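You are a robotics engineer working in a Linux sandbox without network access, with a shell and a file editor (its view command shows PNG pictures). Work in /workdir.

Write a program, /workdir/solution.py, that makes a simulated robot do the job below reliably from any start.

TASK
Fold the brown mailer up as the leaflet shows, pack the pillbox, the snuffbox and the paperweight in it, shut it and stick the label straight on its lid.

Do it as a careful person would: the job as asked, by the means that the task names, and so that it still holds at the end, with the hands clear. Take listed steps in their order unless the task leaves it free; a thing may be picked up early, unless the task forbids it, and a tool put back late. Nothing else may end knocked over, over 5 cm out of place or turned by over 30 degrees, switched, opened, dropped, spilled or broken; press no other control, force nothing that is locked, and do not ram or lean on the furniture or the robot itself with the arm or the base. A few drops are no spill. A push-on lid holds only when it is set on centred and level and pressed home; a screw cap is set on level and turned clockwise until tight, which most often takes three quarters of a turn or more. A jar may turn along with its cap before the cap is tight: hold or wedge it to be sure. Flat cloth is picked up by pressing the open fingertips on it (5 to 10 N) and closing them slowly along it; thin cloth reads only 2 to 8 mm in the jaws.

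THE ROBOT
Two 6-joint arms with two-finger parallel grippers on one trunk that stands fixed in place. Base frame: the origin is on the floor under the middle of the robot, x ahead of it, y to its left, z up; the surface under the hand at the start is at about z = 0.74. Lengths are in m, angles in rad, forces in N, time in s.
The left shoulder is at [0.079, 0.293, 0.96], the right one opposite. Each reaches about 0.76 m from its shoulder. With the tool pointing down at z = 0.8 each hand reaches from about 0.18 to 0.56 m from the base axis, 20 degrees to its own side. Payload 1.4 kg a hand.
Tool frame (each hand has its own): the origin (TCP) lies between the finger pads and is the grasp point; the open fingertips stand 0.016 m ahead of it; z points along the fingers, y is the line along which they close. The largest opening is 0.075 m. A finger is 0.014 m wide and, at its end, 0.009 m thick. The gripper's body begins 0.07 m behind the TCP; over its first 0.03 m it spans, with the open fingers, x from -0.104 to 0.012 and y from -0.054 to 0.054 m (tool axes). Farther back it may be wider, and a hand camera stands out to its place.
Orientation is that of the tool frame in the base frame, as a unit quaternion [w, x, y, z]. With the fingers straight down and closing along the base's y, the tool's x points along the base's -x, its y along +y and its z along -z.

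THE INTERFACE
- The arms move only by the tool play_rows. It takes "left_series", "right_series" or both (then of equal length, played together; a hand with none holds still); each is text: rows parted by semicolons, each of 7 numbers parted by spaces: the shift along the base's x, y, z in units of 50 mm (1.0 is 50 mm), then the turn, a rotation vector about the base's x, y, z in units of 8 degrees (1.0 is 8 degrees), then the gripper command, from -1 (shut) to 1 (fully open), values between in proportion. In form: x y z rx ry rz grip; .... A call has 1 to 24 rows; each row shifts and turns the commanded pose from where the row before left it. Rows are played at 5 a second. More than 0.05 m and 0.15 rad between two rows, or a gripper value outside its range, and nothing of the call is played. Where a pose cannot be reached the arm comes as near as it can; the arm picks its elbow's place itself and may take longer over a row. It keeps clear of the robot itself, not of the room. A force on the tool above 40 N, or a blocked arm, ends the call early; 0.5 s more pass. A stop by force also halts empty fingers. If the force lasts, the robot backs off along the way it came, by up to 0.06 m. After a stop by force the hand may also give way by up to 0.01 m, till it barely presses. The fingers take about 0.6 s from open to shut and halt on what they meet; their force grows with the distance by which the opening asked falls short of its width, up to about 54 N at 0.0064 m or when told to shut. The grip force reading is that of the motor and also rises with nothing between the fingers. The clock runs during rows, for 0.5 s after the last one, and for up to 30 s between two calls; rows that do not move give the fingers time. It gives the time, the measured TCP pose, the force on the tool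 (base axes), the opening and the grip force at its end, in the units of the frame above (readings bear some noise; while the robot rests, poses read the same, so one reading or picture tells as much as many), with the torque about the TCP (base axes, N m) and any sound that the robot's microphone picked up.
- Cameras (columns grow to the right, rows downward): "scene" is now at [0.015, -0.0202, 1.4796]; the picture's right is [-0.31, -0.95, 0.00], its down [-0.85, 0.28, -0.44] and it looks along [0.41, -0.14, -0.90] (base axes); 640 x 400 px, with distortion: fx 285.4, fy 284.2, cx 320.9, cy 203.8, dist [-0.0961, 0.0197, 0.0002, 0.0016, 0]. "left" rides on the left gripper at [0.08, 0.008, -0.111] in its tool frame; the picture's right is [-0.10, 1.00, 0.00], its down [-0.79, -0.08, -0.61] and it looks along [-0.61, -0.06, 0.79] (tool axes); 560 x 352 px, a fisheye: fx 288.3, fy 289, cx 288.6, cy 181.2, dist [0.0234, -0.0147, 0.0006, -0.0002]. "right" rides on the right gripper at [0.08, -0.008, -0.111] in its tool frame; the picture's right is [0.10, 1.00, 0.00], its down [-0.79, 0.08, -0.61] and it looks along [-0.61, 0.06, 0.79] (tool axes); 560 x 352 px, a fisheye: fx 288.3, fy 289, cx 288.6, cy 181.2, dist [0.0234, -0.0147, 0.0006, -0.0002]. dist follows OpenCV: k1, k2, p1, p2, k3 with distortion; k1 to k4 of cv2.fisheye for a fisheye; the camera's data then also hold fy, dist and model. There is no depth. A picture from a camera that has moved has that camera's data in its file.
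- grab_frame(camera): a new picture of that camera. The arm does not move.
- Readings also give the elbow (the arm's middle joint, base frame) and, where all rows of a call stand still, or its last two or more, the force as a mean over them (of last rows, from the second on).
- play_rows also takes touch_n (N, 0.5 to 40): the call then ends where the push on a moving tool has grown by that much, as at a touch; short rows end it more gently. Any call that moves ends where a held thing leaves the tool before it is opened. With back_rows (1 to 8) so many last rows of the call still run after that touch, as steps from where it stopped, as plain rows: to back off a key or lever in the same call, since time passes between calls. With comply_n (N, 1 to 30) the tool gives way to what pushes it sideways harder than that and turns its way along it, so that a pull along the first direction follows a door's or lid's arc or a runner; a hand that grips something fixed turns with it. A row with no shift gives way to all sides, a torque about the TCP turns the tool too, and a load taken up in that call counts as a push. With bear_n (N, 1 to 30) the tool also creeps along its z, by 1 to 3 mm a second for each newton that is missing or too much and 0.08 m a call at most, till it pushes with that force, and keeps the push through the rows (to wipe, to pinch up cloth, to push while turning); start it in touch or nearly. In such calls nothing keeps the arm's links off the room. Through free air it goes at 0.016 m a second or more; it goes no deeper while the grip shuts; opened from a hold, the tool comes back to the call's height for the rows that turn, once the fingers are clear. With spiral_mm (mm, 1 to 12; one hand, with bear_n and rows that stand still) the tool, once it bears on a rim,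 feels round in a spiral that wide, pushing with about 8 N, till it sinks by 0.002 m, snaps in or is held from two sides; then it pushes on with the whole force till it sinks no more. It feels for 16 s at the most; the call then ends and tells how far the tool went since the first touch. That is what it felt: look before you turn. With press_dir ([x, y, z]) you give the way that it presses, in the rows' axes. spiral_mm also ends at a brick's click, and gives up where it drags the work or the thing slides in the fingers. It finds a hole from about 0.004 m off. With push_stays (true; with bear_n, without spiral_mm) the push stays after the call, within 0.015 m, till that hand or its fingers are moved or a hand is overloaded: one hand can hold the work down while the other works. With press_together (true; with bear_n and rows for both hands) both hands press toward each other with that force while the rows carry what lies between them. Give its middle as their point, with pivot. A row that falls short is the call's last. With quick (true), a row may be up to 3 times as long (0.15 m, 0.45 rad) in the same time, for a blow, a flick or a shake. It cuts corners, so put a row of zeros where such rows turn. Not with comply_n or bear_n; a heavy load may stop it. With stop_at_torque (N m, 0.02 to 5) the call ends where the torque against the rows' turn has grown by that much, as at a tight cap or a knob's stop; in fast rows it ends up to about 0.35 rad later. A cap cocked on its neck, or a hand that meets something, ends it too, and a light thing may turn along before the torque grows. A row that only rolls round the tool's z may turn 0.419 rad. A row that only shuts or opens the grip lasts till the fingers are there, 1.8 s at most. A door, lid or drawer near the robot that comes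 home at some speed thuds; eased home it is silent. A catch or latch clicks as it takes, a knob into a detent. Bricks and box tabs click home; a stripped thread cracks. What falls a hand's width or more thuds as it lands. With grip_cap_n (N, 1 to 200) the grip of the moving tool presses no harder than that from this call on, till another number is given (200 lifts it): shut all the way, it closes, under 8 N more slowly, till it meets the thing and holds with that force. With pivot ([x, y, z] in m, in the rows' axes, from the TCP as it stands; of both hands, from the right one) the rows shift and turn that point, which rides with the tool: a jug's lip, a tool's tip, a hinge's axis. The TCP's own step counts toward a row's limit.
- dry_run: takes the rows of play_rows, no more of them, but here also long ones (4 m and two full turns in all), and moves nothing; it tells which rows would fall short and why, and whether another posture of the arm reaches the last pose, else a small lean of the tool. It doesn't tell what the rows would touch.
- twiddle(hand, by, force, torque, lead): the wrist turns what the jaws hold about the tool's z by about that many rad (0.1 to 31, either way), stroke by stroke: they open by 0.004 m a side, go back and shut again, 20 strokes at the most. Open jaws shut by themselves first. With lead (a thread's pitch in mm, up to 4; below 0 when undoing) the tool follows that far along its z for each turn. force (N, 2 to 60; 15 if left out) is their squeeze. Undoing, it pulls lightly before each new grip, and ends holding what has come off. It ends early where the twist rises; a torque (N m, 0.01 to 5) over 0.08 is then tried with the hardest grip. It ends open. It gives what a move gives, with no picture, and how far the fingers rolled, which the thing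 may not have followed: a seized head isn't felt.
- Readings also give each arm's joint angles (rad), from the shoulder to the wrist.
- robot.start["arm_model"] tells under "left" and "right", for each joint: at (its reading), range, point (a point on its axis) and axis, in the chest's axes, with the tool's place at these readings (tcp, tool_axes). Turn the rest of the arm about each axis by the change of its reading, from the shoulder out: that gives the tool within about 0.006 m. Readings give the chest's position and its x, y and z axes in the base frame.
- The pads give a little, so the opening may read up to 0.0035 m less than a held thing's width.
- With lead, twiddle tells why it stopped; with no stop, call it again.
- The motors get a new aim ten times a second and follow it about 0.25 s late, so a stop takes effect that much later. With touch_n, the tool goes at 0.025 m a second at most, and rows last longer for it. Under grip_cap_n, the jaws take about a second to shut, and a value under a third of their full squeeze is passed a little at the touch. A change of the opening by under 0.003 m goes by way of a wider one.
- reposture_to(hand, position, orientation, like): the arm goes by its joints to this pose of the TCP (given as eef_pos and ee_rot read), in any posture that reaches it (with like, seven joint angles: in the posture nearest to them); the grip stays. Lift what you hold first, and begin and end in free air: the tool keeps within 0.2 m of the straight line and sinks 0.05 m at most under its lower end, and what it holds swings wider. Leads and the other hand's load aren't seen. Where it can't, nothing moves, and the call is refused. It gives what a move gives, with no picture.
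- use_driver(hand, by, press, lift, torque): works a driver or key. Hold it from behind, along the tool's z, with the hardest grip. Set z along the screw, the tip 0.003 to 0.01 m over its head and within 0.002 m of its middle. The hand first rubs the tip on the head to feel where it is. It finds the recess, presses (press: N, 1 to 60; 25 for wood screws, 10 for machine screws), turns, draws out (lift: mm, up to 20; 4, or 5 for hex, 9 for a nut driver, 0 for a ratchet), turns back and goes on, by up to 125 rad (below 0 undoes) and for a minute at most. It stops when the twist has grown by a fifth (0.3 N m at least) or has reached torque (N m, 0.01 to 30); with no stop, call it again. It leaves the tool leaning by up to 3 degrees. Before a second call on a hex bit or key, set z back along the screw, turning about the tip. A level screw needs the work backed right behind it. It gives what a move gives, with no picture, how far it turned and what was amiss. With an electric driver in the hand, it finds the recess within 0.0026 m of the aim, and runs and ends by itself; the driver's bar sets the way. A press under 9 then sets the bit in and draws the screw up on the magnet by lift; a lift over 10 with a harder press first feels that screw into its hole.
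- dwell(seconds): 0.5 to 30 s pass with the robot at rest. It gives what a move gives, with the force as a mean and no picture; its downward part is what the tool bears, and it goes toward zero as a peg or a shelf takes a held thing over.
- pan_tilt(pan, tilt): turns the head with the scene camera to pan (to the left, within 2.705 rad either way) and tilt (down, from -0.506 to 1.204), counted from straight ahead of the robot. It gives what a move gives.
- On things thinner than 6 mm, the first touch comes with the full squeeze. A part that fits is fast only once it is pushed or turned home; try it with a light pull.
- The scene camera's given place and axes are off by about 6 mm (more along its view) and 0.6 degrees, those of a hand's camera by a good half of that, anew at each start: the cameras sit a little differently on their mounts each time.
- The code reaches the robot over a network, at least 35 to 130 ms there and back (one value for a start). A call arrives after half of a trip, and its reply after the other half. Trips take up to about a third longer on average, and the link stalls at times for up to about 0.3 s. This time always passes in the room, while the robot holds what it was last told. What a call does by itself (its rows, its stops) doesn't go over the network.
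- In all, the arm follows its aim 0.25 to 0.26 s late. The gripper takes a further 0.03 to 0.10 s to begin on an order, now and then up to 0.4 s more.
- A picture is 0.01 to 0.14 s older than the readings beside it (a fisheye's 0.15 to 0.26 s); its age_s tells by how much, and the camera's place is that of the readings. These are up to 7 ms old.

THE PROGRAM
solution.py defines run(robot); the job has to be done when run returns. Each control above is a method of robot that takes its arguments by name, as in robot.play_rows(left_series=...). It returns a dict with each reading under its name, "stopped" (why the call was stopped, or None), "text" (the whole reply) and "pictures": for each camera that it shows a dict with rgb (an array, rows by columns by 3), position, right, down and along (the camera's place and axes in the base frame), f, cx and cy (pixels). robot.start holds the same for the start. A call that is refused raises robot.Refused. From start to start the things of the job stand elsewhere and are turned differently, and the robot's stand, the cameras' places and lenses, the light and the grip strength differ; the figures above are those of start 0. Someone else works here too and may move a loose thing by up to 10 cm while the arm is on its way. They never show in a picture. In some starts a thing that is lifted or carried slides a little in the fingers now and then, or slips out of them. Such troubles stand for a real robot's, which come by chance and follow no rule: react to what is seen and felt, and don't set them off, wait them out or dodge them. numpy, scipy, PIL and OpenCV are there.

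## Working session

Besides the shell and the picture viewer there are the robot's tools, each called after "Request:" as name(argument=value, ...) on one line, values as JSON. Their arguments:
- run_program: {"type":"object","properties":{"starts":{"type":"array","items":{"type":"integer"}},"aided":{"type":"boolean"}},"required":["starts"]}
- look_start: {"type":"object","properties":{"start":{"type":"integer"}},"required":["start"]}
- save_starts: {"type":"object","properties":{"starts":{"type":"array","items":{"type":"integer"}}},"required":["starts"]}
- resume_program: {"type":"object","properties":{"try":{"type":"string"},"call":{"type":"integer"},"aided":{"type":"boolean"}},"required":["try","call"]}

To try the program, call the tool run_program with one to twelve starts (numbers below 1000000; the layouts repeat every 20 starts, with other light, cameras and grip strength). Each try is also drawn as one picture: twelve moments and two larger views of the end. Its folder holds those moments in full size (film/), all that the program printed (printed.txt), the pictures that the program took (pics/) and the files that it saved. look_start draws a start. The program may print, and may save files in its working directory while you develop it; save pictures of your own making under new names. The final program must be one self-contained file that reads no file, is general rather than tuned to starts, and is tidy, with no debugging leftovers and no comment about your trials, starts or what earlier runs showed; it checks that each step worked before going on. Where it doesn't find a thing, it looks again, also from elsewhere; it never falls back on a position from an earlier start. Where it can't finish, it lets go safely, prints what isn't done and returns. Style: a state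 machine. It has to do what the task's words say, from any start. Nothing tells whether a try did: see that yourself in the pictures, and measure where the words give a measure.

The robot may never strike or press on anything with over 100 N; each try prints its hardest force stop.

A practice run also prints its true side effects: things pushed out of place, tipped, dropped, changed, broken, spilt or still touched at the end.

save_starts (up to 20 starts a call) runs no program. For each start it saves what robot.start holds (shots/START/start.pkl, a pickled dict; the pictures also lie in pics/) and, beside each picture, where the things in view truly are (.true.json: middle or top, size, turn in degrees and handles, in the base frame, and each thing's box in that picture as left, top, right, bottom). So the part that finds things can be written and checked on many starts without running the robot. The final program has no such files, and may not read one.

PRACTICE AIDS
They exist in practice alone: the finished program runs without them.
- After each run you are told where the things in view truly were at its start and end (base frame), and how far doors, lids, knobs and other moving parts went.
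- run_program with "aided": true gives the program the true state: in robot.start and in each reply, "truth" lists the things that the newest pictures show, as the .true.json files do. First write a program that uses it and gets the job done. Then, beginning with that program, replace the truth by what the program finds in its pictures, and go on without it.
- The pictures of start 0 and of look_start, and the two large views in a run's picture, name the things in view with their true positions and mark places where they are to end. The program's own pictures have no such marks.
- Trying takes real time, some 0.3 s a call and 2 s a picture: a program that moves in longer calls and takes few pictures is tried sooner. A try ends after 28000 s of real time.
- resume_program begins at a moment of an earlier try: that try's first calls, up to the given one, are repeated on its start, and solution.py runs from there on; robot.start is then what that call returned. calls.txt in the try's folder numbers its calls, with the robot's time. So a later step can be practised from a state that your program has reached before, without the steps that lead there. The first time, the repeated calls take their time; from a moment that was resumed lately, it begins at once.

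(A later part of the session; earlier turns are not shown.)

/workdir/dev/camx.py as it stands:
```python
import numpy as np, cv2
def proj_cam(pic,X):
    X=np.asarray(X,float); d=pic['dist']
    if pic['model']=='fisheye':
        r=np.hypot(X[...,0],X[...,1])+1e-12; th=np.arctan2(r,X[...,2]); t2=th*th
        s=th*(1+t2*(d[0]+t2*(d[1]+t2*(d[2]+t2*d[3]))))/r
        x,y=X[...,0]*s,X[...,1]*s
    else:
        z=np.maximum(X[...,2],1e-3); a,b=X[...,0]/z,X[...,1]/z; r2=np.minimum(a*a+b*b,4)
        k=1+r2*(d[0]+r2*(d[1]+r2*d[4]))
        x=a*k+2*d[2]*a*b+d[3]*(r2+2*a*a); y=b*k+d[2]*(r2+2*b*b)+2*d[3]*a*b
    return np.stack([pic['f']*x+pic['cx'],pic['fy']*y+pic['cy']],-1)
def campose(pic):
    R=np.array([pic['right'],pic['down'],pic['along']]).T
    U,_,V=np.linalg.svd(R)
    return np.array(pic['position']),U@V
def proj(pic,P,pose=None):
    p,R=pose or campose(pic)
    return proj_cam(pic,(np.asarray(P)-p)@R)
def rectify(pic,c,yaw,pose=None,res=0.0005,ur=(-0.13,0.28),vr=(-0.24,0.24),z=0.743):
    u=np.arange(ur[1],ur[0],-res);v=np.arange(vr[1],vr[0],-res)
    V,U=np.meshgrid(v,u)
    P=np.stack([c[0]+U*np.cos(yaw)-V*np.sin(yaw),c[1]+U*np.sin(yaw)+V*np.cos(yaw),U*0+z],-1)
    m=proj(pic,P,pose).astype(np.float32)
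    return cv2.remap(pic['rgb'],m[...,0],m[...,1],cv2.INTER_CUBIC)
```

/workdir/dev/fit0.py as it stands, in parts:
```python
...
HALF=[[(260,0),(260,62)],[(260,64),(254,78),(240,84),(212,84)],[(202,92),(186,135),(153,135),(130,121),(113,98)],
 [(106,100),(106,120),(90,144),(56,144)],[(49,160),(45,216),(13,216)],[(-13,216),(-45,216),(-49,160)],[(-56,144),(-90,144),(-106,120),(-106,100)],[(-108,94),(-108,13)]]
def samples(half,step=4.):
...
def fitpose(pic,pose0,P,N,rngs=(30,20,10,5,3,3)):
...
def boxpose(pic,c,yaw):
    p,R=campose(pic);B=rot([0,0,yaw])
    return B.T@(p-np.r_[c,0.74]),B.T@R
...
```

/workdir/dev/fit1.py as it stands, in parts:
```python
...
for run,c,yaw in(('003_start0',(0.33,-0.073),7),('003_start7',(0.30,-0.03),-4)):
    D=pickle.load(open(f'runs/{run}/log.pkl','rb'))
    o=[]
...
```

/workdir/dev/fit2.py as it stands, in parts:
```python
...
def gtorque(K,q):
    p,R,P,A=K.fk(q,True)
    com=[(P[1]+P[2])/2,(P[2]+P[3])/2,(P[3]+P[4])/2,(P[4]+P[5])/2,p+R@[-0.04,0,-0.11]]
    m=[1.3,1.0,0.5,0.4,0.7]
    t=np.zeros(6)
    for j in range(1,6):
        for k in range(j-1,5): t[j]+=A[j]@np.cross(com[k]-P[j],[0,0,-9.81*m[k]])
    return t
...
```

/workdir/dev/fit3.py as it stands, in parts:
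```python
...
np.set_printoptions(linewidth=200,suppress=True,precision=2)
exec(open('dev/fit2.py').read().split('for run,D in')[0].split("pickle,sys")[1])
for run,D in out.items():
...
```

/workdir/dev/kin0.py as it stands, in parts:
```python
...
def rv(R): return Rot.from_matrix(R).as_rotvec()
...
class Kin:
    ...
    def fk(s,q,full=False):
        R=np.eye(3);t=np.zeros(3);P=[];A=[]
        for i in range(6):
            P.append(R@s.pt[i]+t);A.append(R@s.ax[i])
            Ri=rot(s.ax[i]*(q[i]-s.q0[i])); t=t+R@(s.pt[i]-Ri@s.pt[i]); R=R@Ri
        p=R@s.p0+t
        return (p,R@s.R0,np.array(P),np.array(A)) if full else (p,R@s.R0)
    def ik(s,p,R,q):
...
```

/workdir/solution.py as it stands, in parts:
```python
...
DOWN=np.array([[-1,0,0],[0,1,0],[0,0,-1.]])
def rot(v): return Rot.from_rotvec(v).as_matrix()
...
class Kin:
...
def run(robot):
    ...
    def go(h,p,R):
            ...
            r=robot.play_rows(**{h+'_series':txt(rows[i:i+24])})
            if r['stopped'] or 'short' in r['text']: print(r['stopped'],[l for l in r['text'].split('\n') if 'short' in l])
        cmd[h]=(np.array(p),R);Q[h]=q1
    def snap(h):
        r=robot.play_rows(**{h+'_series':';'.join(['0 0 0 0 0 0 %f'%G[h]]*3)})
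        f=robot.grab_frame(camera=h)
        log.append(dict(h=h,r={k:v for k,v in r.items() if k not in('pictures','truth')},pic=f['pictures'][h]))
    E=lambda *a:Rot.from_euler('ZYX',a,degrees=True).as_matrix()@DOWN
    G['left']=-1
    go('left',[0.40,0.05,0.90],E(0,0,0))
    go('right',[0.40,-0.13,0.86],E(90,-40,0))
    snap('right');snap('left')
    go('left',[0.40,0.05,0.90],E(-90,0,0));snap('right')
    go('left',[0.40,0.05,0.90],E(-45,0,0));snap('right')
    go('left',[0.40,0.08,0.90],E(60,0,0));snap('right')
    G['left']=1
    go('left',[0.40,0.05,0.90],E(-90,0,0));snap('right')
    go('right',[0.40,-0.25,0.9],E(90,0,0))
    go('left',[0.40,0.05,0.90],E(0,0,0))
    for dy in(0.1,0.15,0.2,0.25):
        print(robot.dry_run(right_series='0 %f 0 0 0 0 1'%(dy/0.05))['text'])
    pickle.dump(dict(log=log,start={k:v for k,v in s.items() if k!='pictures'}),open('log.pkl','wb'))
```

View /workdir/v/a.png

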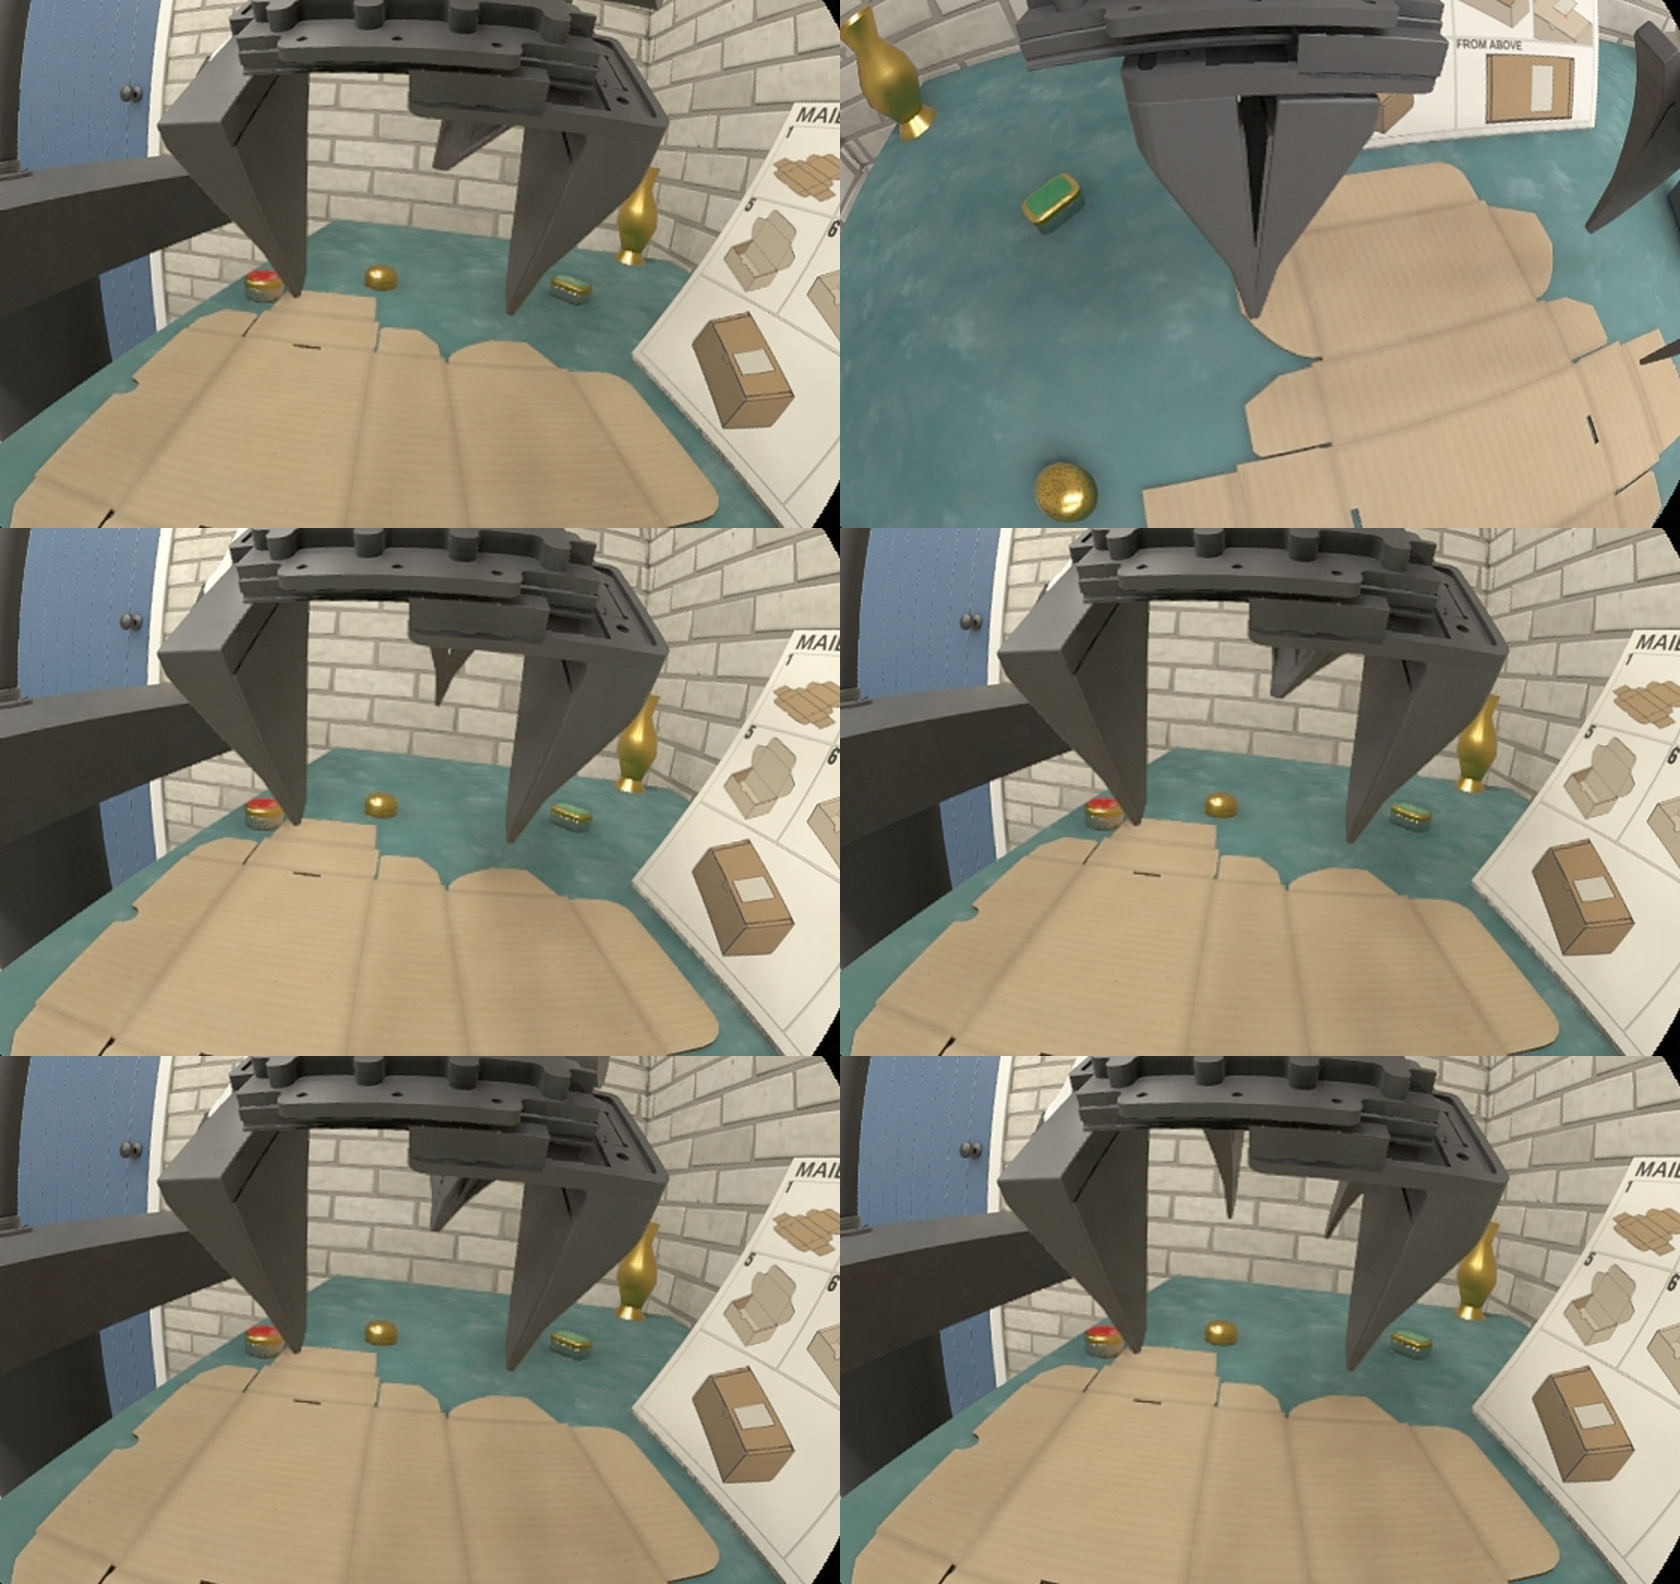

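```bash
cd /workdir; python3 - <<'EOF'
s=open('solution.py').read()
a=s.index("    G['left']=-1");b=s.index("    pickle.dump")
s=s[:a]+'''    G['left']=-1
    go('right',[0.36,-0.06,0.97],E(0,0,0))
    go('left',[0.38,0.15,0.88],E(0,0,0))
    for k,(roll,g) in enumerate(((0,-1),(90,-1),(90,1),(45,-1))):
        G['left']=g
        R=rot([-np.radians(65),0,0])@DOWN@rot([0,0,np.radians(-roll)])
        go('left',[0.38,-0.07,0.80],R)
        snap('right')
'''+s[b:]
open('solution.py','w').write(s)
EOF
```

```text
(no output)
```

Request:
run_program(starts=[0], aided=true)

```text
start 0: the program ran to its end; ended at 19 s after 13 calls; force stops 0; side effects: parcel box lid is still touched; picture: runs/005_start0/film.png
truly, at the start (base frame, m): brown mailer middle [0.33, -0.073, 0.741], turned -83.0 degrees; pillbox middle [0.241, 0.11, 0.751], turned -53.0 degrees; brown mailer inside top [0.333, -0.073, 0.743], turned -83.0 degrees; snuffbox middle [0.573, 0.23, 0.751], turned 42.0 degrees; paperweight middle [0.346, 0.192, 0.751], turned 153.0 degrees; label middle [0.425, -0.435, 0.815], turned -109.0 degrees; brown mailer right outer wall middle [0.344, -0.198, 0.741], turned to -0.0 degrees (shut 90.0, open 0.0); brown mailer right wall top middle [0.348, -0.229, 0.741], turned to -0.0 degrees (shut 90.0, open 0.0); brown mailer right back ear middle [0.42, -0.181, 0.741], turned to 0.0 degrees (shut 90.0, open 0.0); brown mailer right inner wall middle [0.351, -0.259, 0.741], turned to -0.0 degrees (shut 90.0, open 0.0); brown mailer left inner wall middle [0.308, 0.113, 0.742], turned to 0.0 degrees (shut 90.0, open 0.0); brown mailer right front ear middle [0.266, -0.199, 0.741], turned to -0.0 degrees (shut 90.0, open 0.0); brown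 mailer left wall top middle [0.311, 0.083, 0.741], turned to -0.0 degrees (shut 90.0, open 0.0); brown mailer back wall middle [0.408, -0.064, 0.741], turned to 0.0 degrees (shut 90.0, open 0.0); brown mailer left back ear middle [0.393, 0.052, 0.741], turned to 0.0 degrees (shut 90.0, open 0.0); brown mailer left outer wall middle [0.315, 0.052, 0.741], turned to -0.0 degrees (shut 90.0, open 0.0)
truly, at the end (base frame, m): brown mailer middle [0.328, -0.073, 0.742], turned -83.0 degrees; pillbox middle [0.239, 0.11, 0.751], turned -53.0 degrees; brown mailer inside top [0.332, -0.073, 0.743], turned -83.0 degrees; snuffbox middle [0.573, 0.23, 0.751], turned 42.0 degrees; paperweight middle [0.346, 0.192, 0.751], turned 153.0 degrees; label middle [0.425, -0.435, 0.815], turned -109.0 degrees; brown mailer back wall middle [0.406, -0.063, 0.741], turned to -0.0 degrees (shut 90.0, open 0.0); brown mailer lid middle [0.483, -0.054, 0.741], turned to 0.0 degrees (shut 90.0, open 0.0); brown mailer left back ear middle [0.391, 0.053, 0.742], turned to 0.0 degrees (shut 90.0, open 0.0); brown mailer right back ear middle [0.419, -0.18, 0.742], turned to 0.0 degrees (shut 90.0, open 0.0); brown mailer left lid wing middle [0.471, 0.052, 0.742], turned to 0.0 degrees (shut 90.0, open 0.0); brown mailer right lid wing middle [0.496, -0.16, 0.742], turned to 0.0 degrees (shut 90.0, open 0.0); brown mailer left outer wall middle [0.313, 0.052, 0.742], turned to 0.0 degrees (shut 90.0, open 0.0); brown mailer tuck flap middle [0.556, -0.045, 0.742], turned to 0.0 degrees (shut 90.0, open 0.0); brown mailer right outer wall middle [0.343, -0.198, 0.742], turned to 0.0 degrees (shut 90.0, open 0.0); brown mailer front wall middle [0.25, -0.082, 0.742], turned to -0.0 degrees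 (shut 90.0, open 0.0)
truly, parts that move: brown mailer right outer wall turns from 90 (shut) to 0 (open) degrees: -0 at the start, -0 to -0 on the way, 0 at the end; brown mailer right wall top turns from 90 (shut) to 0 (open) degrees: -0 at the start, -0 to -0 on the way, -0 at the end; brown mailer right back ear turns from 90 (shut) to 0 (open) degrees: 0 at the start, 0 to 0 on the way, 0 at the end; brown mailer right inner wall turns from 90 (shut) to 0 (open) degrees: -0 at the start, -0 to -0 on the way, -0 at the end; brown mailer left inner wall turns from 90 (shut) to 0 (open) degrees: 0 at the start, 0 to 0 on the way, 0 at the end; brown mailer right front ear turns from 90 (shut) to 0 (open) degrees: -0 at the start, -0 to -0 on the way, -0 at the end; brown mailer left wall top turns from 90 (shut) to 0 (open) degrees: -0 at the start, -0 to -0 on the way, -0 at the end; brown mailer back wall turns from 90 (shut) to 0 (open) degrees: 0 at the start, 0 to 0 on the way, -0 at the end
ik left [0.38, -0.07, 0.8] 0.10455896761317239 [ 0.55196479  0.95939599  2.07137668 -0.73298137  0.68911385  2.02949   ]
ik left [0.38, -0.07, 0.8] 0.10455896761317239 [ 0.55196479  0.95939599  2.07137668 -0.73298137  0.68911385  2.02949   ]
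```

```bash
cd /workdir; python3 -c "
import pickle,numpy as np
from PIL import Image
L=pickle.load(open('runs/005_start0/log.pkl','rb'))['log']
W=Image.new('RGB',(1680,1056))
for i,l in enumerate(L):
    W.paste(Image.fromarray(l['pic']['rgb']).rotate(180).point(lambda v:255*(v/255)**0.7).resize((840,528),Image.LANCZOS),((i%2)*840,(i//2)*528))
W.save('v/a.png')
"
```

```text
(no output)
```

View /workdir/v/a.png

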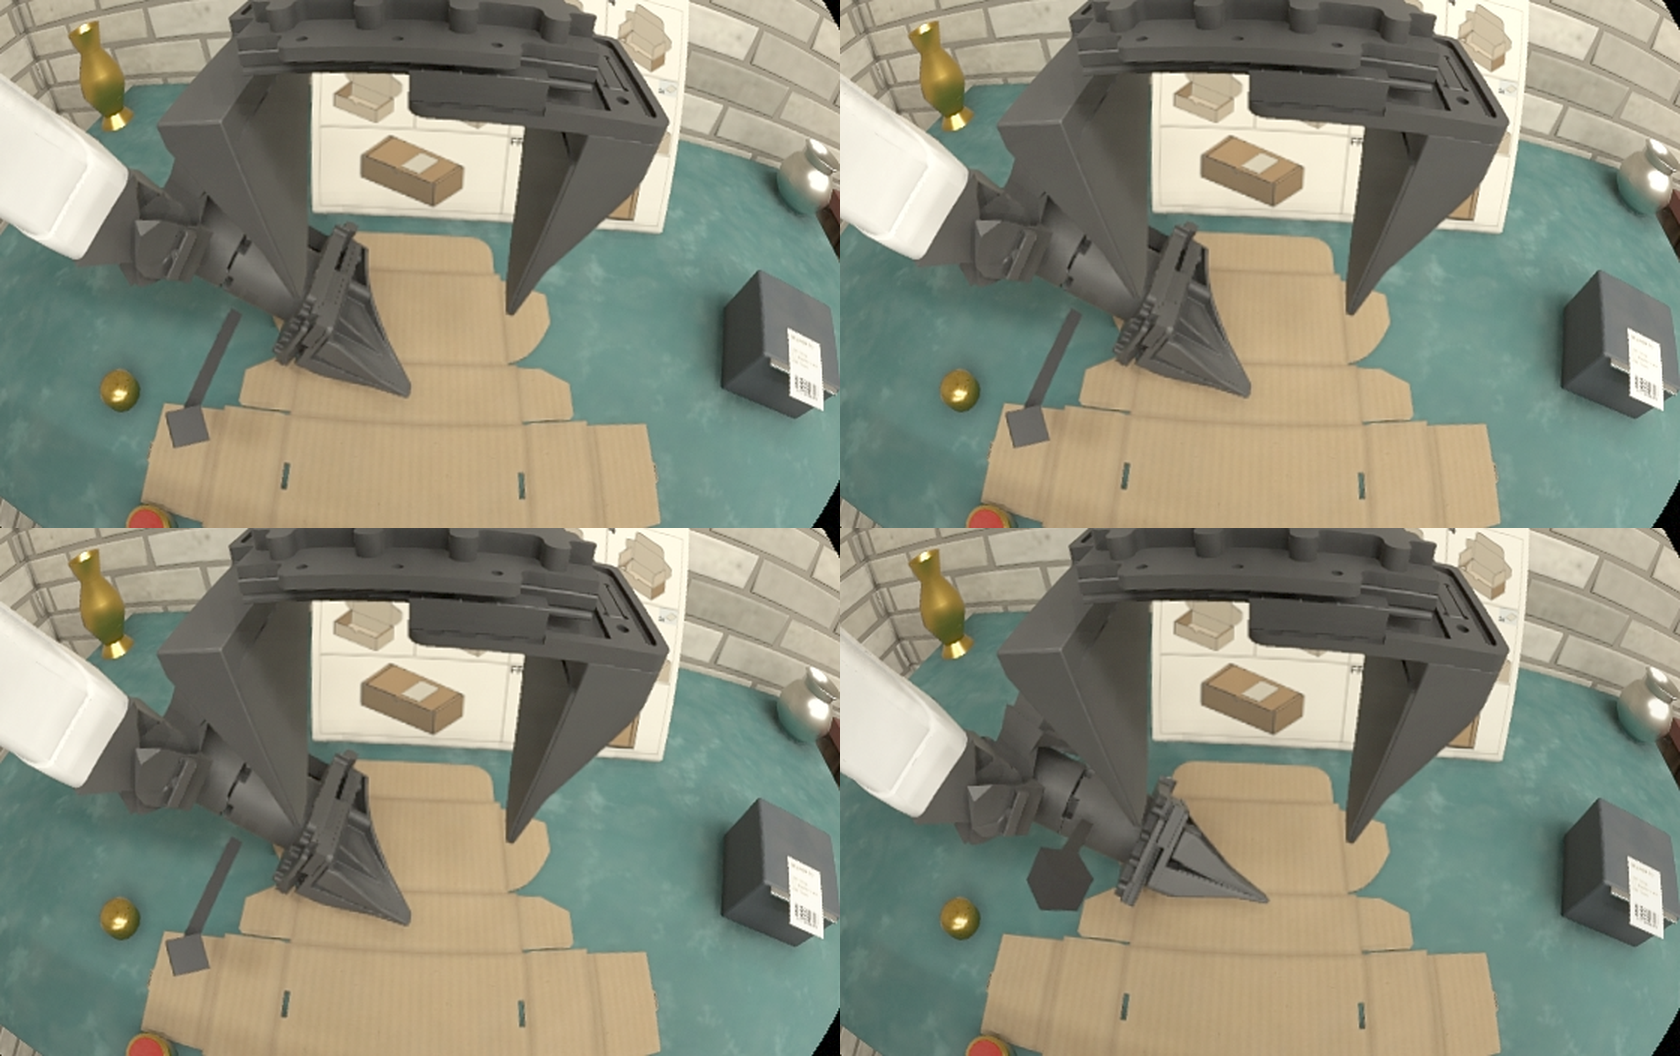

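```bash
cd /workdir; cat > dev/fing.py <<'EOF'
from fit0 import *
import pickle
L=pickle.load(open('runs/005_start0/log.pkl','rb'))['log'];S=pickle.load(open('runs/005_start0/log.pkl','rb'))['start']
MOUNT={'left':(np.array([0.08,0.008,-0.111]),rot(np.radians([-28.42,-31.38,91.77]))),'right':(np.array([0.08,-0.008,-0.111]),rot(np.radians([-30.53,-27.71,81.1])))}
res=0.00025
x=np.arange(0.03,-0.12,-res);z=np.arange(-0.13,0.03,res);X,Z=np.meshgrid(x,z)
def grid(im):
    im=(255*(im/255.)**0.6).astype(np.uint8).copy()
    for a in np.arange(-0.12,0.03,0.02):
        cv2.line(im,(int((0.03-a)/res),0),(int((0.03-a)/res),700),(255,255,0) if abs(a)>1e-6 else (255,0,0),1);cv2.line(im,(0,int((a+0.13)/res)),(700,int((a+0.13)/res)),(255,255,0) if abs(a)>1e-6 else (255,0,0),1)
    return im
ims=[]
pic=L[0]['pic']
for y in(0.0375,-0.0375):
    m=proj(pic,np.stack([X,X*0+y,Z],-1),MOUNT['right']).astype(np.float32)
    ims.append(grid(cv2.remap(pic['rgb'],m[...,0],m[...,1],cv2.INTER_CUBIC)))
P,N,I=samples(HALF)
pose,_,_=fitpose(pic,boxpose(pic,(0.33,-0.073),np.radians(7)),P,N)
K=Kin(S['arm_model']['left']);p,R=K.fk(np.array(L[0]['r']['left_joint angles'])[J]+np.radians([-3.75,1.64,-0.76,5.78,-1.45,1.1]))
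W=(np.stack([X,X*0,Z],-1)@R.T+p-[0.33,-0.073,0.74])@rot([0,0,np.radians(7)])
m=proj(pic,W,pose).astype(np.float32)
ims.append(grid(cv2.remap(pic['rgb'],m[...,0],m[...,1],cv2.INTER_CUBIC)))
Image.fromarray(np.hstack(ims)).save('v/a.png')
EOF
python3 dev/fing.py
```

```text
(no output)
```

View /workdir/v/a.png

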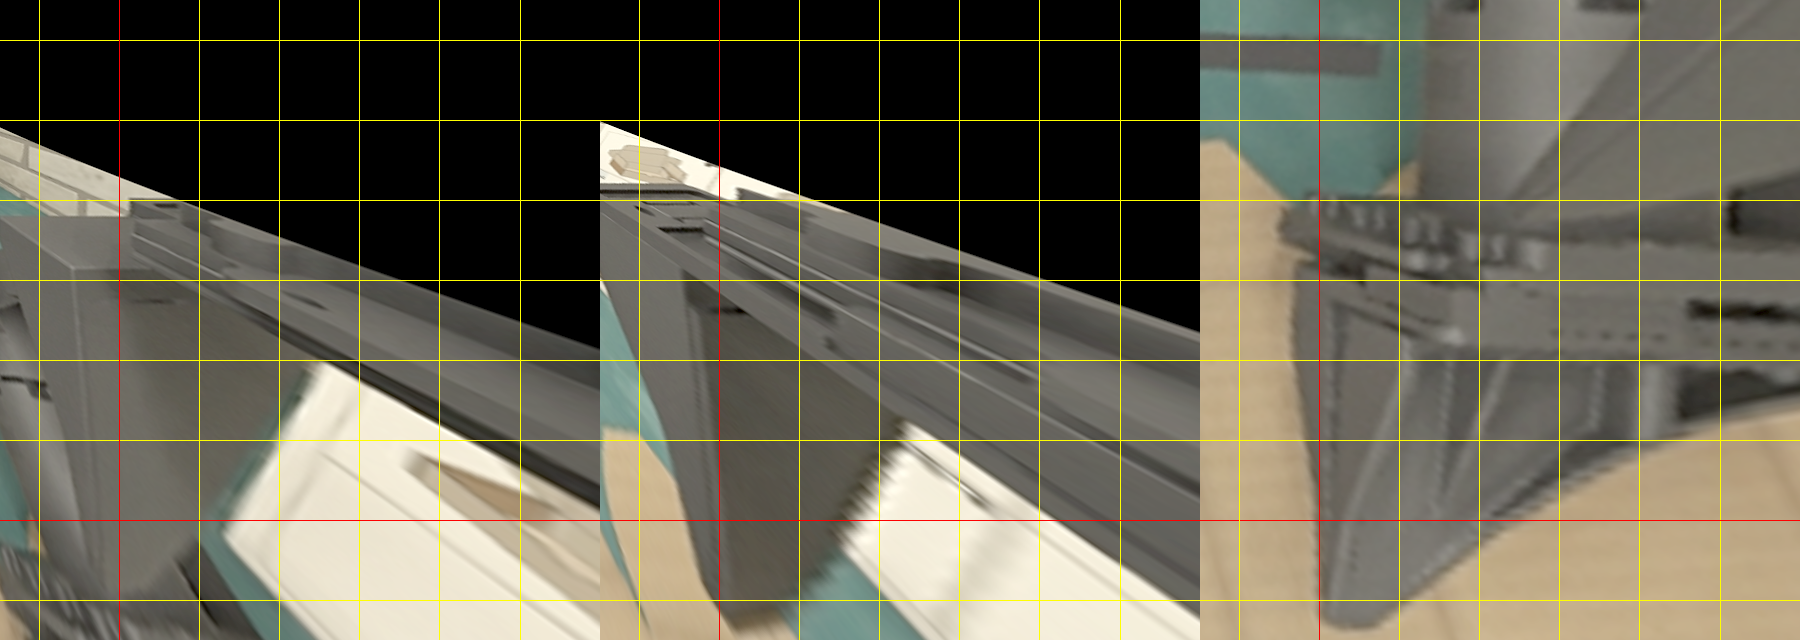

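```bash
cd /workdir
cat > dev/fit4.py <<'EOF'
from fit0 import *
import pickle,sys
np.set_printoptions(linewidth=200,suppress=True,precision=2)
out=pickle.load(open('dev/cal.pkl','rb'))
for run,D in out.items():
  for h in('right','left'):
    O=[l for l in D['o'] if l['h']==h]
    A=np.zeros((6,6));b=np.zeros(6)
    for l in O:
        i,q,n,X=l['E'];p1,R1=l['pose']
        def g(x):
            pic=dict(l['pic']);pic['f']*=1+x[6];pic['fy']*=1+x[6]+x[9];pic['cx']+=x[7]*100;pic['cy']+=x[8]*100;pic['dist']=pic['dist']+[x[10],0,0,0]
            X1=X.copy();X1[:,0]*=1+x[11]
            return ((proj(pic,X1,(p1+x[:3],rot(x[3:6])@R1))-q)*n).sum(1)
        r0=g(np.zeros(12));Jm=np.array([(g(np.eye(12)[k]*1e-5)-r0)/1e-5 for k in range(12)]).T
        Q,_=np.linalg.qr(Jm[:,:6]);J2=Jm[:,6:]-Q@(Q.T@Jm[:,6:]);A+=J2.T@J2;b-=J2.T@r0
    print(run,h,O[0]['pic']['f'],'f%,cx,cy,aspect%,k1*100,uscale%',np.linalg.solve(A,b)*100,'+-',np.sqrt(np.diag(np.linalg.inv(A)))*0.3*100*3)
W=np.zeros((4*150,10*190,3),np.uint8)
for i in range(20):
    s=pickle.load(open(f'shots/{i}/start.pkl','rb'))
    for k,h in enumerate(('left','right')):
        pic=s['pictures'][h];cx,cy=int(pic['cx']),int(pic['cy'])
        W[(2*k+i//10)*150:(2*k+i//10+1)*150,(i%10)*190:(i%10+1)*190]=pic['rgb'][cy-70:cy+80,cx-95:cx+95]
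    print(i,[(s['pictures'][h]['f'],s['pictures'][h]['cx'],s['pictures'][h]['cy']) for h in('left','right','scene')],s['pictures']['left']['rgb'].shape,s['pictures']['scene']['rgb'].shape) if i<6 else 0
Image.fromarray(W).save('v/a.png')
EOF
python3 dev/fit4.py
```

```text
003_start0 right 288.3 f%,cx,cy,aspect%,k1*100,uscale% [-0.46  0.09 -2.4  -0.05 -0.38 -0.26] +- [0.13 0.95 0.86 0.08 0.11 0.06]
003_start0 left 288.3 f%,cx,cy,aspect%,k1*100,uscale% [-0.25 -0.02 -0.53  0.02 -0.1  -0.09] +- [0.15 0.85 0.65 0.06 0.11 0.06]
003_start7 right 288.3 f%,cx,cy,aspect%,k1*100,uscale% [-0.11 -0.4  -1.98  0.13  0.01 -0.15] +- [0.16 0.96 0.81 0.07 0.12 0.06]
003_start7 left 288.3 f%,cx,cy,aspect%,k1*100,uscale% [-0.35  0.59 -0.74 -0.04  0.12 -0.29] +- [0.16 0.93 0.72 0.07 0.11 0.06]
0 [(288.3, 288.6, 181.2), (288.3, 288.6, 181.2), (285.4, 320.9, 203.8)] (352, 560, 3) (400, 640, 3)
1 [(288.3, 288.6, 181.2), (288.3, 288.6, 181.2), (301.6, 320.9, 203.8)] (352, 560, 3) (400, 640, 3)
2 [(288.3, 288.6, 181.2), (288.3, 288.6, 181.2), (319.2, 320.9, 203.8)] (352, 560, 3) (400, 640, 3)
3 [(288.3, 288.6, 181.2), (288.3, 288.6, 181.2), (356.9, 320.9, 203.8)] (352, 560, 3) (400, 640, 3)
4 [(288.3, 288.6, 181.2), (288.3, 288.6, 181.2), (306.1, 320.9, 203.8)] (352, 560, 3) (400, 640, 3)
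5 [(288.3, 288.6, 181.2), (288.3, 288.6, 181.2), (280.7, 320.9, 203.8)] (352, 560, 3) (400, 640, 3)
```

View /workdir/v/a.png

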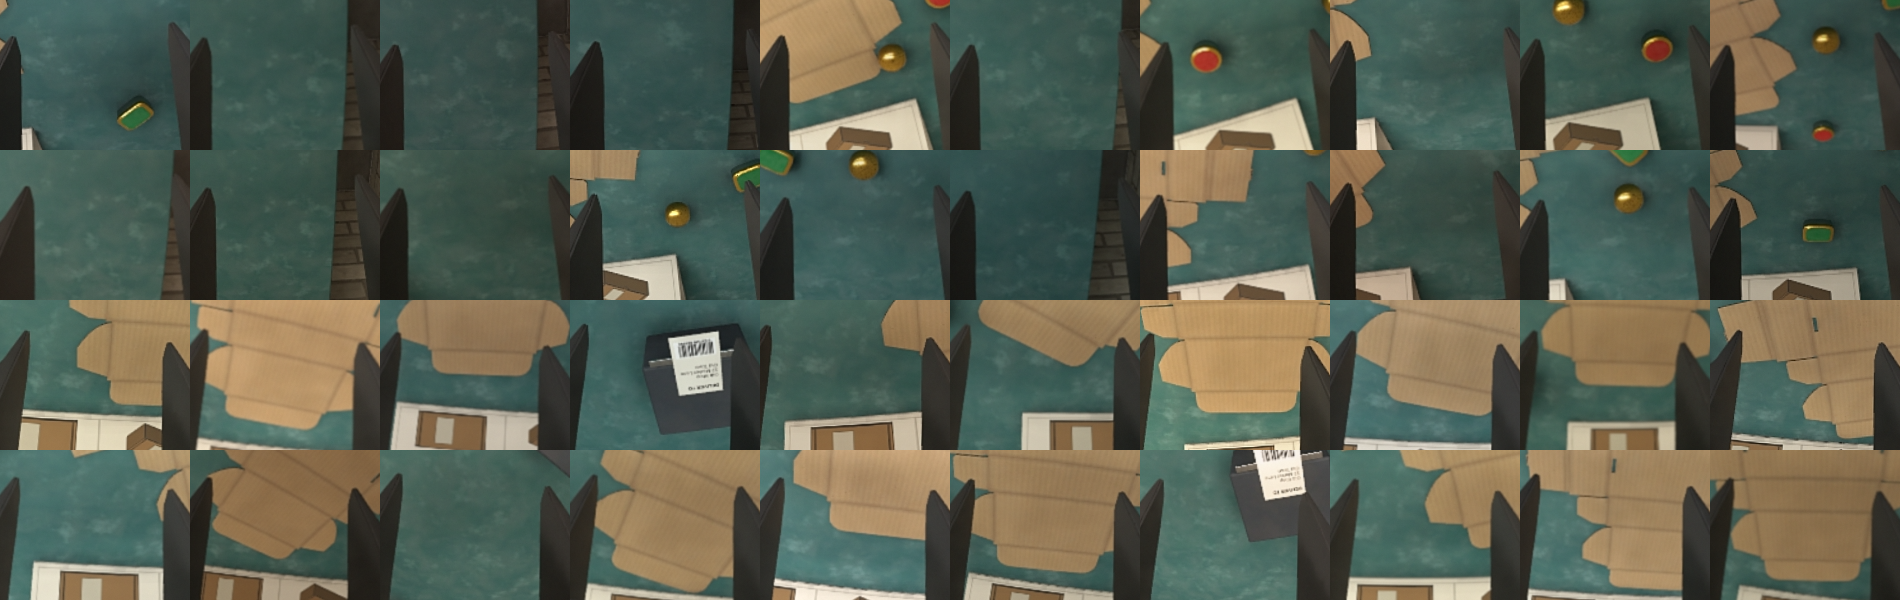

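```bash
cd /workdir; cat > dev/fit5.py <<'EOF'
from fit0 import *
import pickle,sys
np.set_printoptions(linewidth=220,suppress=True,precision=2)
exec(open('dev/fit2.py').read().split('for run,D in')[0].split("pickle,sys")[1])
exec(open('dev/fit1.py').read().split('out={}')[0].split('import pickle')[1])
# refine outline: per-segment offset+slope and a facing bias, marginalising poses
segs=sorted(set(I));sid=np.array([segs.index(i) for i in I]);ns=len(segs)
cen=np.array([np.abs(P[sid==k][:,1]).mean() for k in range(ns)]);cu=np.array([P[sid==k][:,0].mean() for k in range(ns)])
tt=((P[:,0]-cu[sid])*np.abs(N[:,1])+(np.abs(P[:,1])-cen[sid])*np.abs(N[:,0]))/0.02
def shape(X,i,y):
    X=X.copy();X[:,:2]+=N[i]*(y[sid[i]]+y[ns+sid[i]]*tt[i])[:,None];X[:,2]+=np.where(X[:,2]>0,y[-2],y[-1]);return X
ALL=[l for D in out.values() for l in D['o']]
A=np.eye(2*ns+2)*(0.3/0.001)**2;b=np.zeros(2*ns+2)
for l in ALL:
    l['pic']['cx']-=0.5;l['pic']['cy']-=0.5
    i,q,n,X=l['E'];p1,R1=l['pose']
    g=lambda x:((proj(l['pic'],shape(X,i,x[6:]),(p1+x[:3],rot(x[3:6])@R1))-q)*n).sum(1)
    m=8+2*ns;r0=g(np.zeros(m));Jm=np.array([(g(np.eye(m)[k]*1e-5)-r0)/1e-5 for k in range(m)]).T
    Q,_=np.linalg.qr(Jm[:,:6]);J2=Jm[:,6:]-Q@(Q.T@Jm[:,6:]);A+=J2.T@J2;b-=J2.T@r0
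y=np.linalg.solve(A,b);print(segs);print('offs',y[:ns]*1e3,'\nslope',y[ns:-2]*1e3,'\nz top,bottom',y[-2:]*1e3)
names=['off','flex','dir','gain','baseT','baseR','linkT','linkR','toolT','toolR','sagbase']
res={}
for run,D in out.items():
  LOG=pickle.load(open(f'runs/{run}/log.pkl','rb'))['log'][1:]
  for h in('right','left'):
    K=Kin(D['start']['arm_model'][h]);O=[l for l in D['o'] if l['h']==h];seq=[l for l in LOG if l['h']==h]
    B=rot([0,0,np.radians(D['yaw'])]);c=np.r_[D['c'],0.74]
    for l in O:
        cp,cR=campose(l['pic']);R=cR@MOUNT[h][1].T;p=cp-R@MOUNT[h][0]
        lim=K.lim.copy();K.lim=lim+[-1,1];l['q'],_=K.ik(p,R,np.array(l['r'][h+'_joint angles'])[J]);K.lim=lim
        l['tau']=gtorque(K,l['q'])
        k=[i for i,s in enumerate(seq) if s['r']['clock']==l['r']['clock']][0]
        l['dir']=np.tanh((l['q']-(np.array(seq[k-1]['r'][h+'_joint angles'])[J] if k else K.q0))/0.02)
        i,q,n,X=l['E'];p1,R1=l['pose'];X=shape(X,i,y)
        r=least_squares(lambda x:((proj(l['pic'],X,(p1+x[:3],rot(x[3:])@R1))-q)*n).sum(1),np.zeros(6))
        l['true']=(B@(p1+r.x[:3])+c,B@rot(r.x[3:])@R1);l['rms']=np.std(r.fun)
        T=np.kron(np.eye(2),B)
        l['C']=T@np.linalg.inv(r.jac.T@r.jac/(0.2**2*6))@T.T
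    print(run,h,'px',np.mean([l['rms'] for l in O]).round(2))
    res[run,h]=(K,O)
pickle.dump(res,open('dev/cal2.pkl','wb'))
EOF
python3 dev/fit5.py
cat > dev/fit6.py <<'EOF'
from fit0 import *
import pickle,sys
from scipy.linalg import block_diag
from scipy.optimize import minimize
np.set_printoptions(linewidth=220,suppress=True,precision=2)
exec(open('dev/fit2.py').read().split('for run,D in')[0].split("pickle,sys")[1])
res=pickle.load(open('dev/cal2.pkl','rb'))
data=[]
for (run,h),(K,O) in res.items():
    def cam(q):
        p,R,P,A=K.fk(q,True);return p+R@MOUNT[h][0],R@MOUNT[h][1],P,A,R
    err=lambda l,d:np.r_[l['true'][0]-cam(l['q']+d)[0],rv(l['true'][1]@cam(l['q']+d)[1].T)]
    d=least_squares(lambda d:np.concatenate([err(l,d)*[1,1,1,.3,.3,.3] for l in O]),np.zeros(6)).x
    G={};e=[];qm=np.mean([l['q'] for l in O],0)
    for l in O:
        c,cR,P,A,R=cam(l['q']+d);e.append(err(l,d))
        tw=lambda a,p:np.r_[np.cross(a,c-p),a];tr=lambda a:np.r_[a,0,0,0]
        Jq=np.array([tw(A[j],P[j]) for j in range(6)]).T
        Rs=[np.eye(3)]
        for j in range(6): Rs.append(Rs[-1]@rot(K.ax[j]*(l['q'][j]+d[j]-K.q0[j])))
        g=dict(off=Jq,dir=Jq*l['dir'],gain=Jq*(l['q']-qm),quad=Jq*(l['q']-qm)**2,play=Jq*np.tanh(l['tau']/0.05),baseT=np.array([tr(a) for a in np.eye(3)]).T,baseR=np.array([tw(a,P[0]) for a in np.eye(3)]).T,
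          linkT=np.array([tr(a) for j in range(1,6) for a in Rs[j].T]).T,linkR=np.array([tw(a,P[j]) for j in range(1,6) for a in Rs[j].T]).T,
          camT=np.array([tr(a) for a in R.T]).T,camR=np.array([tw(a,c) for a in R.T]).T,scale=tr(c-[0.33,-0.05,0.74])[:,None])
        for j in range(1,6): g['flex%d'%(j+1)]=Jq[:,j:j+1]*l['tau'][j]
        for k in g: G.setdefault(k,[]).append(g[k])
    data.append(({k:np.vstack(v) for k,v in G.items()},np.concatenate(e),block_diag(*[l['C'] for l in O]),[np.vstack(G['off']).reshape(-1,6,6)[i] for i in range(len(O))],d))
keys=list(data[0][0])
GG=[{k:G[k]@G[k].T for k in keys} for G,*_ in data]
JJ=[block_diag(*[j@j.T for j in Js]) for G,e,C,Js,d in data]
def nll(x,ret=False):
    s=np.exp(x);t=0;o=[]
    for (G,e,C,Js,d),gg,jj in zip(data,GG,JJ):
        S=C*s[-1]**2+jj*s[-2]**2+sum(gg[k]*s[i]**2 for i,k in enumerate(keys))
        L=np.linalg.cholesky(S);z=np.linalg.solve(L,e);t+=0.5*z@z+np.log(np.diag(L)).sum()
        if ret: a=np.linalg.solve(S,e);o.append({k:s[i]**2*G[k].T@a for i,k in enumerate(keys)})
    return o if ret else t
r=minimize(nll,np.log([0.003]*len(keys)+[0.001,1]),method='L-BFGS-B',bounds=[(-12,2)]*(len(keys)+2))
print({k:round(float(v)*1000,2) for k,v in zip(keys+['jnoise','C'],np.exp(r.x))})
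for o,D in zip(nll(r.x,True),data):
    print('off',np.degrees(o['off']+D[4]))
    print('   ',{k:(v*1000).round(1).tolist() for k,v in o.items() if np.abs(v).max()>3e-4 and k!='off'})
EOF
python3 dev/fit6.py
```

```text
[(0, 0), (1, 0), (2, 0), (2, 1), (2, 2), (3, 0), (3, 1), (3, 2), (4, 0), (4, 1), (5, 0), (5, 1), (6, 0), (6, 1), (6, 2), (7, 0)]
offs [-0.79  0.12  0.52 -0.1   0.49  0.08 -0.19  0.37  0.8   0.1   0.1   0.58  0.41 -0.38 -0.14 -0.25] 
slope [-0.    0.02 -0.42 -0.01 -0.26 -0.24  0.83 -0.01 -0.12 -0.03 -0.03 -0.14 -0.05  0.43 -0.43  0.02] 
z top,bottom [-0.46  0.46]
003_start0 right px 0.12
003_start0 left px 0.12
003_start7 right px 0.14
003_start7 left px 0.13Traceback (most recent call last):
  File "/workdir/dev/fit6.py", line 37, in <module>
    r=minimize(nll,np.log([0.003]*len(keys)+[0.001,1]),method='L-BFGS-B',bounds=[(-12,2)]*(len(keys)+2))
    res = _minimize_lbfgsb(fun, x0, args, jac, bounds,
                           callback=callback, **options)
    f, g = func_and_grad(x)
           ~~~~~~~~~~~~~^^^
    self._update_grad()
    ~~~~~~~~~~~~~~~~~^^
    self.g = self._wrapped_grad(self.x, f0=self.f)
             ~~~~~~~~~~~~~~~~~~^^^^^^^^^^^^^^^^^^^
    g, dct = approx_derivative(
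             ~~~~~~~~~~~~~~~~~^
        self.fun,
        ^^^^^^^^^
    ...<2 lines>...
        **self.finite_diff_options,
        ^^^^^^^^^^^^^^^^^^^^^^^^^^^
    )
    ^
    J, _nfev = _dense_difference(fun_wrapped, x0, f0, h,
               ~~~~~~~~~~~~~~~~~^^^^^^^^^^^^^^^^^^^^^^^^
                             use_one_sided, method,
                             ^^^^^^^^^^^^^^^^^^^^^^
                             mf)
                             ^^^
    df = [f_eval - f0 for f_eval in f_evals]
                                    ^^^^^^^
    f = np.atleast_1d(self.fun(x, *self.args, **self.kwargs))
                      ~~~~~~~~^^^^^^^^^^^^^^^^^^^^^^^^^^^^^^
    fx = self.f(np.copy(x), *self.args)
  File "/workdir/dev/fit6.py", line 34, in nll
    L=np.linalg.cholesky(S);z=np.linalg.solve(L,e);t+=0.5*z@z+np.log(np.diag(L)).sum()
    r = gufunc(a, signature=signature)
    raise LinAlgError("Matrix is not positive definite")
numpy.linalg.LinAlgError: Matrix is not positive definite
```

```bash
cd /workdir; sed -i "s/bounds=\[(-12,2)\]\*(len(keys)+2))/bounds=[(-11,-2)]*(len(keys)+1)+[(-1,2)],options=dict(eps=1e-4))/" dev/fit6.py; OMP_NUM_THREADS=1 python3 dev/fit6.py 2>&1 | tail -12
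```

```text
{'off': 36.71, 'dir': 1.02, 'gain': 0.02, 'quad': 0.15, 'play': 1.86, 'baseT': 9.86, 'baseR': 13.47, 'linkT': 0.33, 'linkR': 1.19, 'camT': 4.28, 'camR': 4.65, 'scale': 9.17, 'flex2': 0.58, 'flex3': 0.03, 'flex4': 9.26, 'flex5': 4.94, 'flex6': 2.78, 'jnoise': 0.53, 'C': 1066.82}
off [ 1.04  0.31 -0.    0.04  1.99 -2.54]
    {'dir': [-2.5, -0.3, 0.1, -0.4, -0.4, -0.4], 'play': [0.0, 0.0, 0.0, 1.4, 1.8, 1.0], 'baseT': [4.6, 1.0, -2.5], 'baseR': [0.8, -16.5, -0.2], 'linkR': [-0.4, -0.1, 0.0, 0.2, 0.1, 0.5, 0.4, 0.1, 0.3, 0.0, -0.1, 1.4, -0.2, 0.4, 0.0], 'camT': [4.8, -2.0, -6.4], 'camR': [-2.4, -2.6, 0.3], 'scale': [11.6], 'flex2': [0.6], 'flex4': [8.1], 'flex5': [4.8]}
off [-0.95  0.54 -0.98  7.22 -1.72  1.46]
    {'dir': [-2.3, -0.6, 0.1, -0.6, 0.1, -0.1], 'play': [0.0, -0.2, 0.2, 0.5, 3.0, 1.5], 'baseT': [23.4, 3.5, -7.1], 'baseR': [17.3, -8.2, -4.7], 'linkT': [0.1, 0.3, -0.0, 0.1, 0.3, 0.0, 0.2, 0.3, -0.0, 0.0, 0.3, 0.1, 0.0, 0.3, -0.0], 'linkR': [-2.2, 0.7, -0.1, 1.3, -0.4, 2.1, -0.2, 0.1, -2.6, -0.0, -0.0, 0.3, -0.2, -0.1, 0.0], 'camT': [-4.8, 0.6, 6.2], 'camR': [-5.4, -8.7, -0.8], 'scale': [0.6], 'flex2': [0.5], 'flex4': [11.4], 'flex5': [2.9]}
off [ 0.22  0.82 -0.06  3.39  0.87 -1.18]
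    {'dir': [-2.2, -0.5, -0.4, -0.7, -0.4, -0.4], 'play': [0.0, -0.0, 0.1, 0.9, 2.2, -0.7], 'baseT': [16.5, -1.9, -4.0], 'baseR': [0.8, -22.2, 2.6], 'linkT': [0.1, -0.1, -0.0, 0.1, -0.1, 0.0, 0.1, -0.1, -0.0, -0.2, -0.3, -0.0, -0.5, 0.1, 0.0], 'linkR': [-0.3, -0.2, 0.1, 0.1, 0.2, -0.5, 0.1, 0.1, 0.8, 0.2, -0.2, 0.7, 0.0, -0.3, -0.0], 'camT': [2.9, -0.0, -1.6], 'camR': [2.2, -2.2, 0.3], 'scale': [9.8], 'flex2': [0.5], 'flex4': [10.4], 'flex5': [0.8]}
off [ 0.16  0.3   0.01 -3.53  0.28  0.29]
    {'dir': [-2.0, -0.3, 0.0, -0.7, -0.3, -0.4], 'play': [0.0, 0.1, -0.1, 1.4, 1.7, 1.3], 'baseT': [-15.3, -0.8, -0.9], 'baseR': [2.7, -18.6, 3.3], 'linkR': [-0.5, 0.2, 0.0, 0.1, -0.1, 0.7, 0.3, -0.1, -0.1, -0.0, 0.0, -0.1, 0.1, 0.3, -0.0], 'camT': [-4.4, -1.8, 7.4], 'camR': [-4.5, -5.1, 0.6], 'scale': [9.9], 'flex2': [0.6], 'flex4': [5.7], 'flex5': [5.2]}
```

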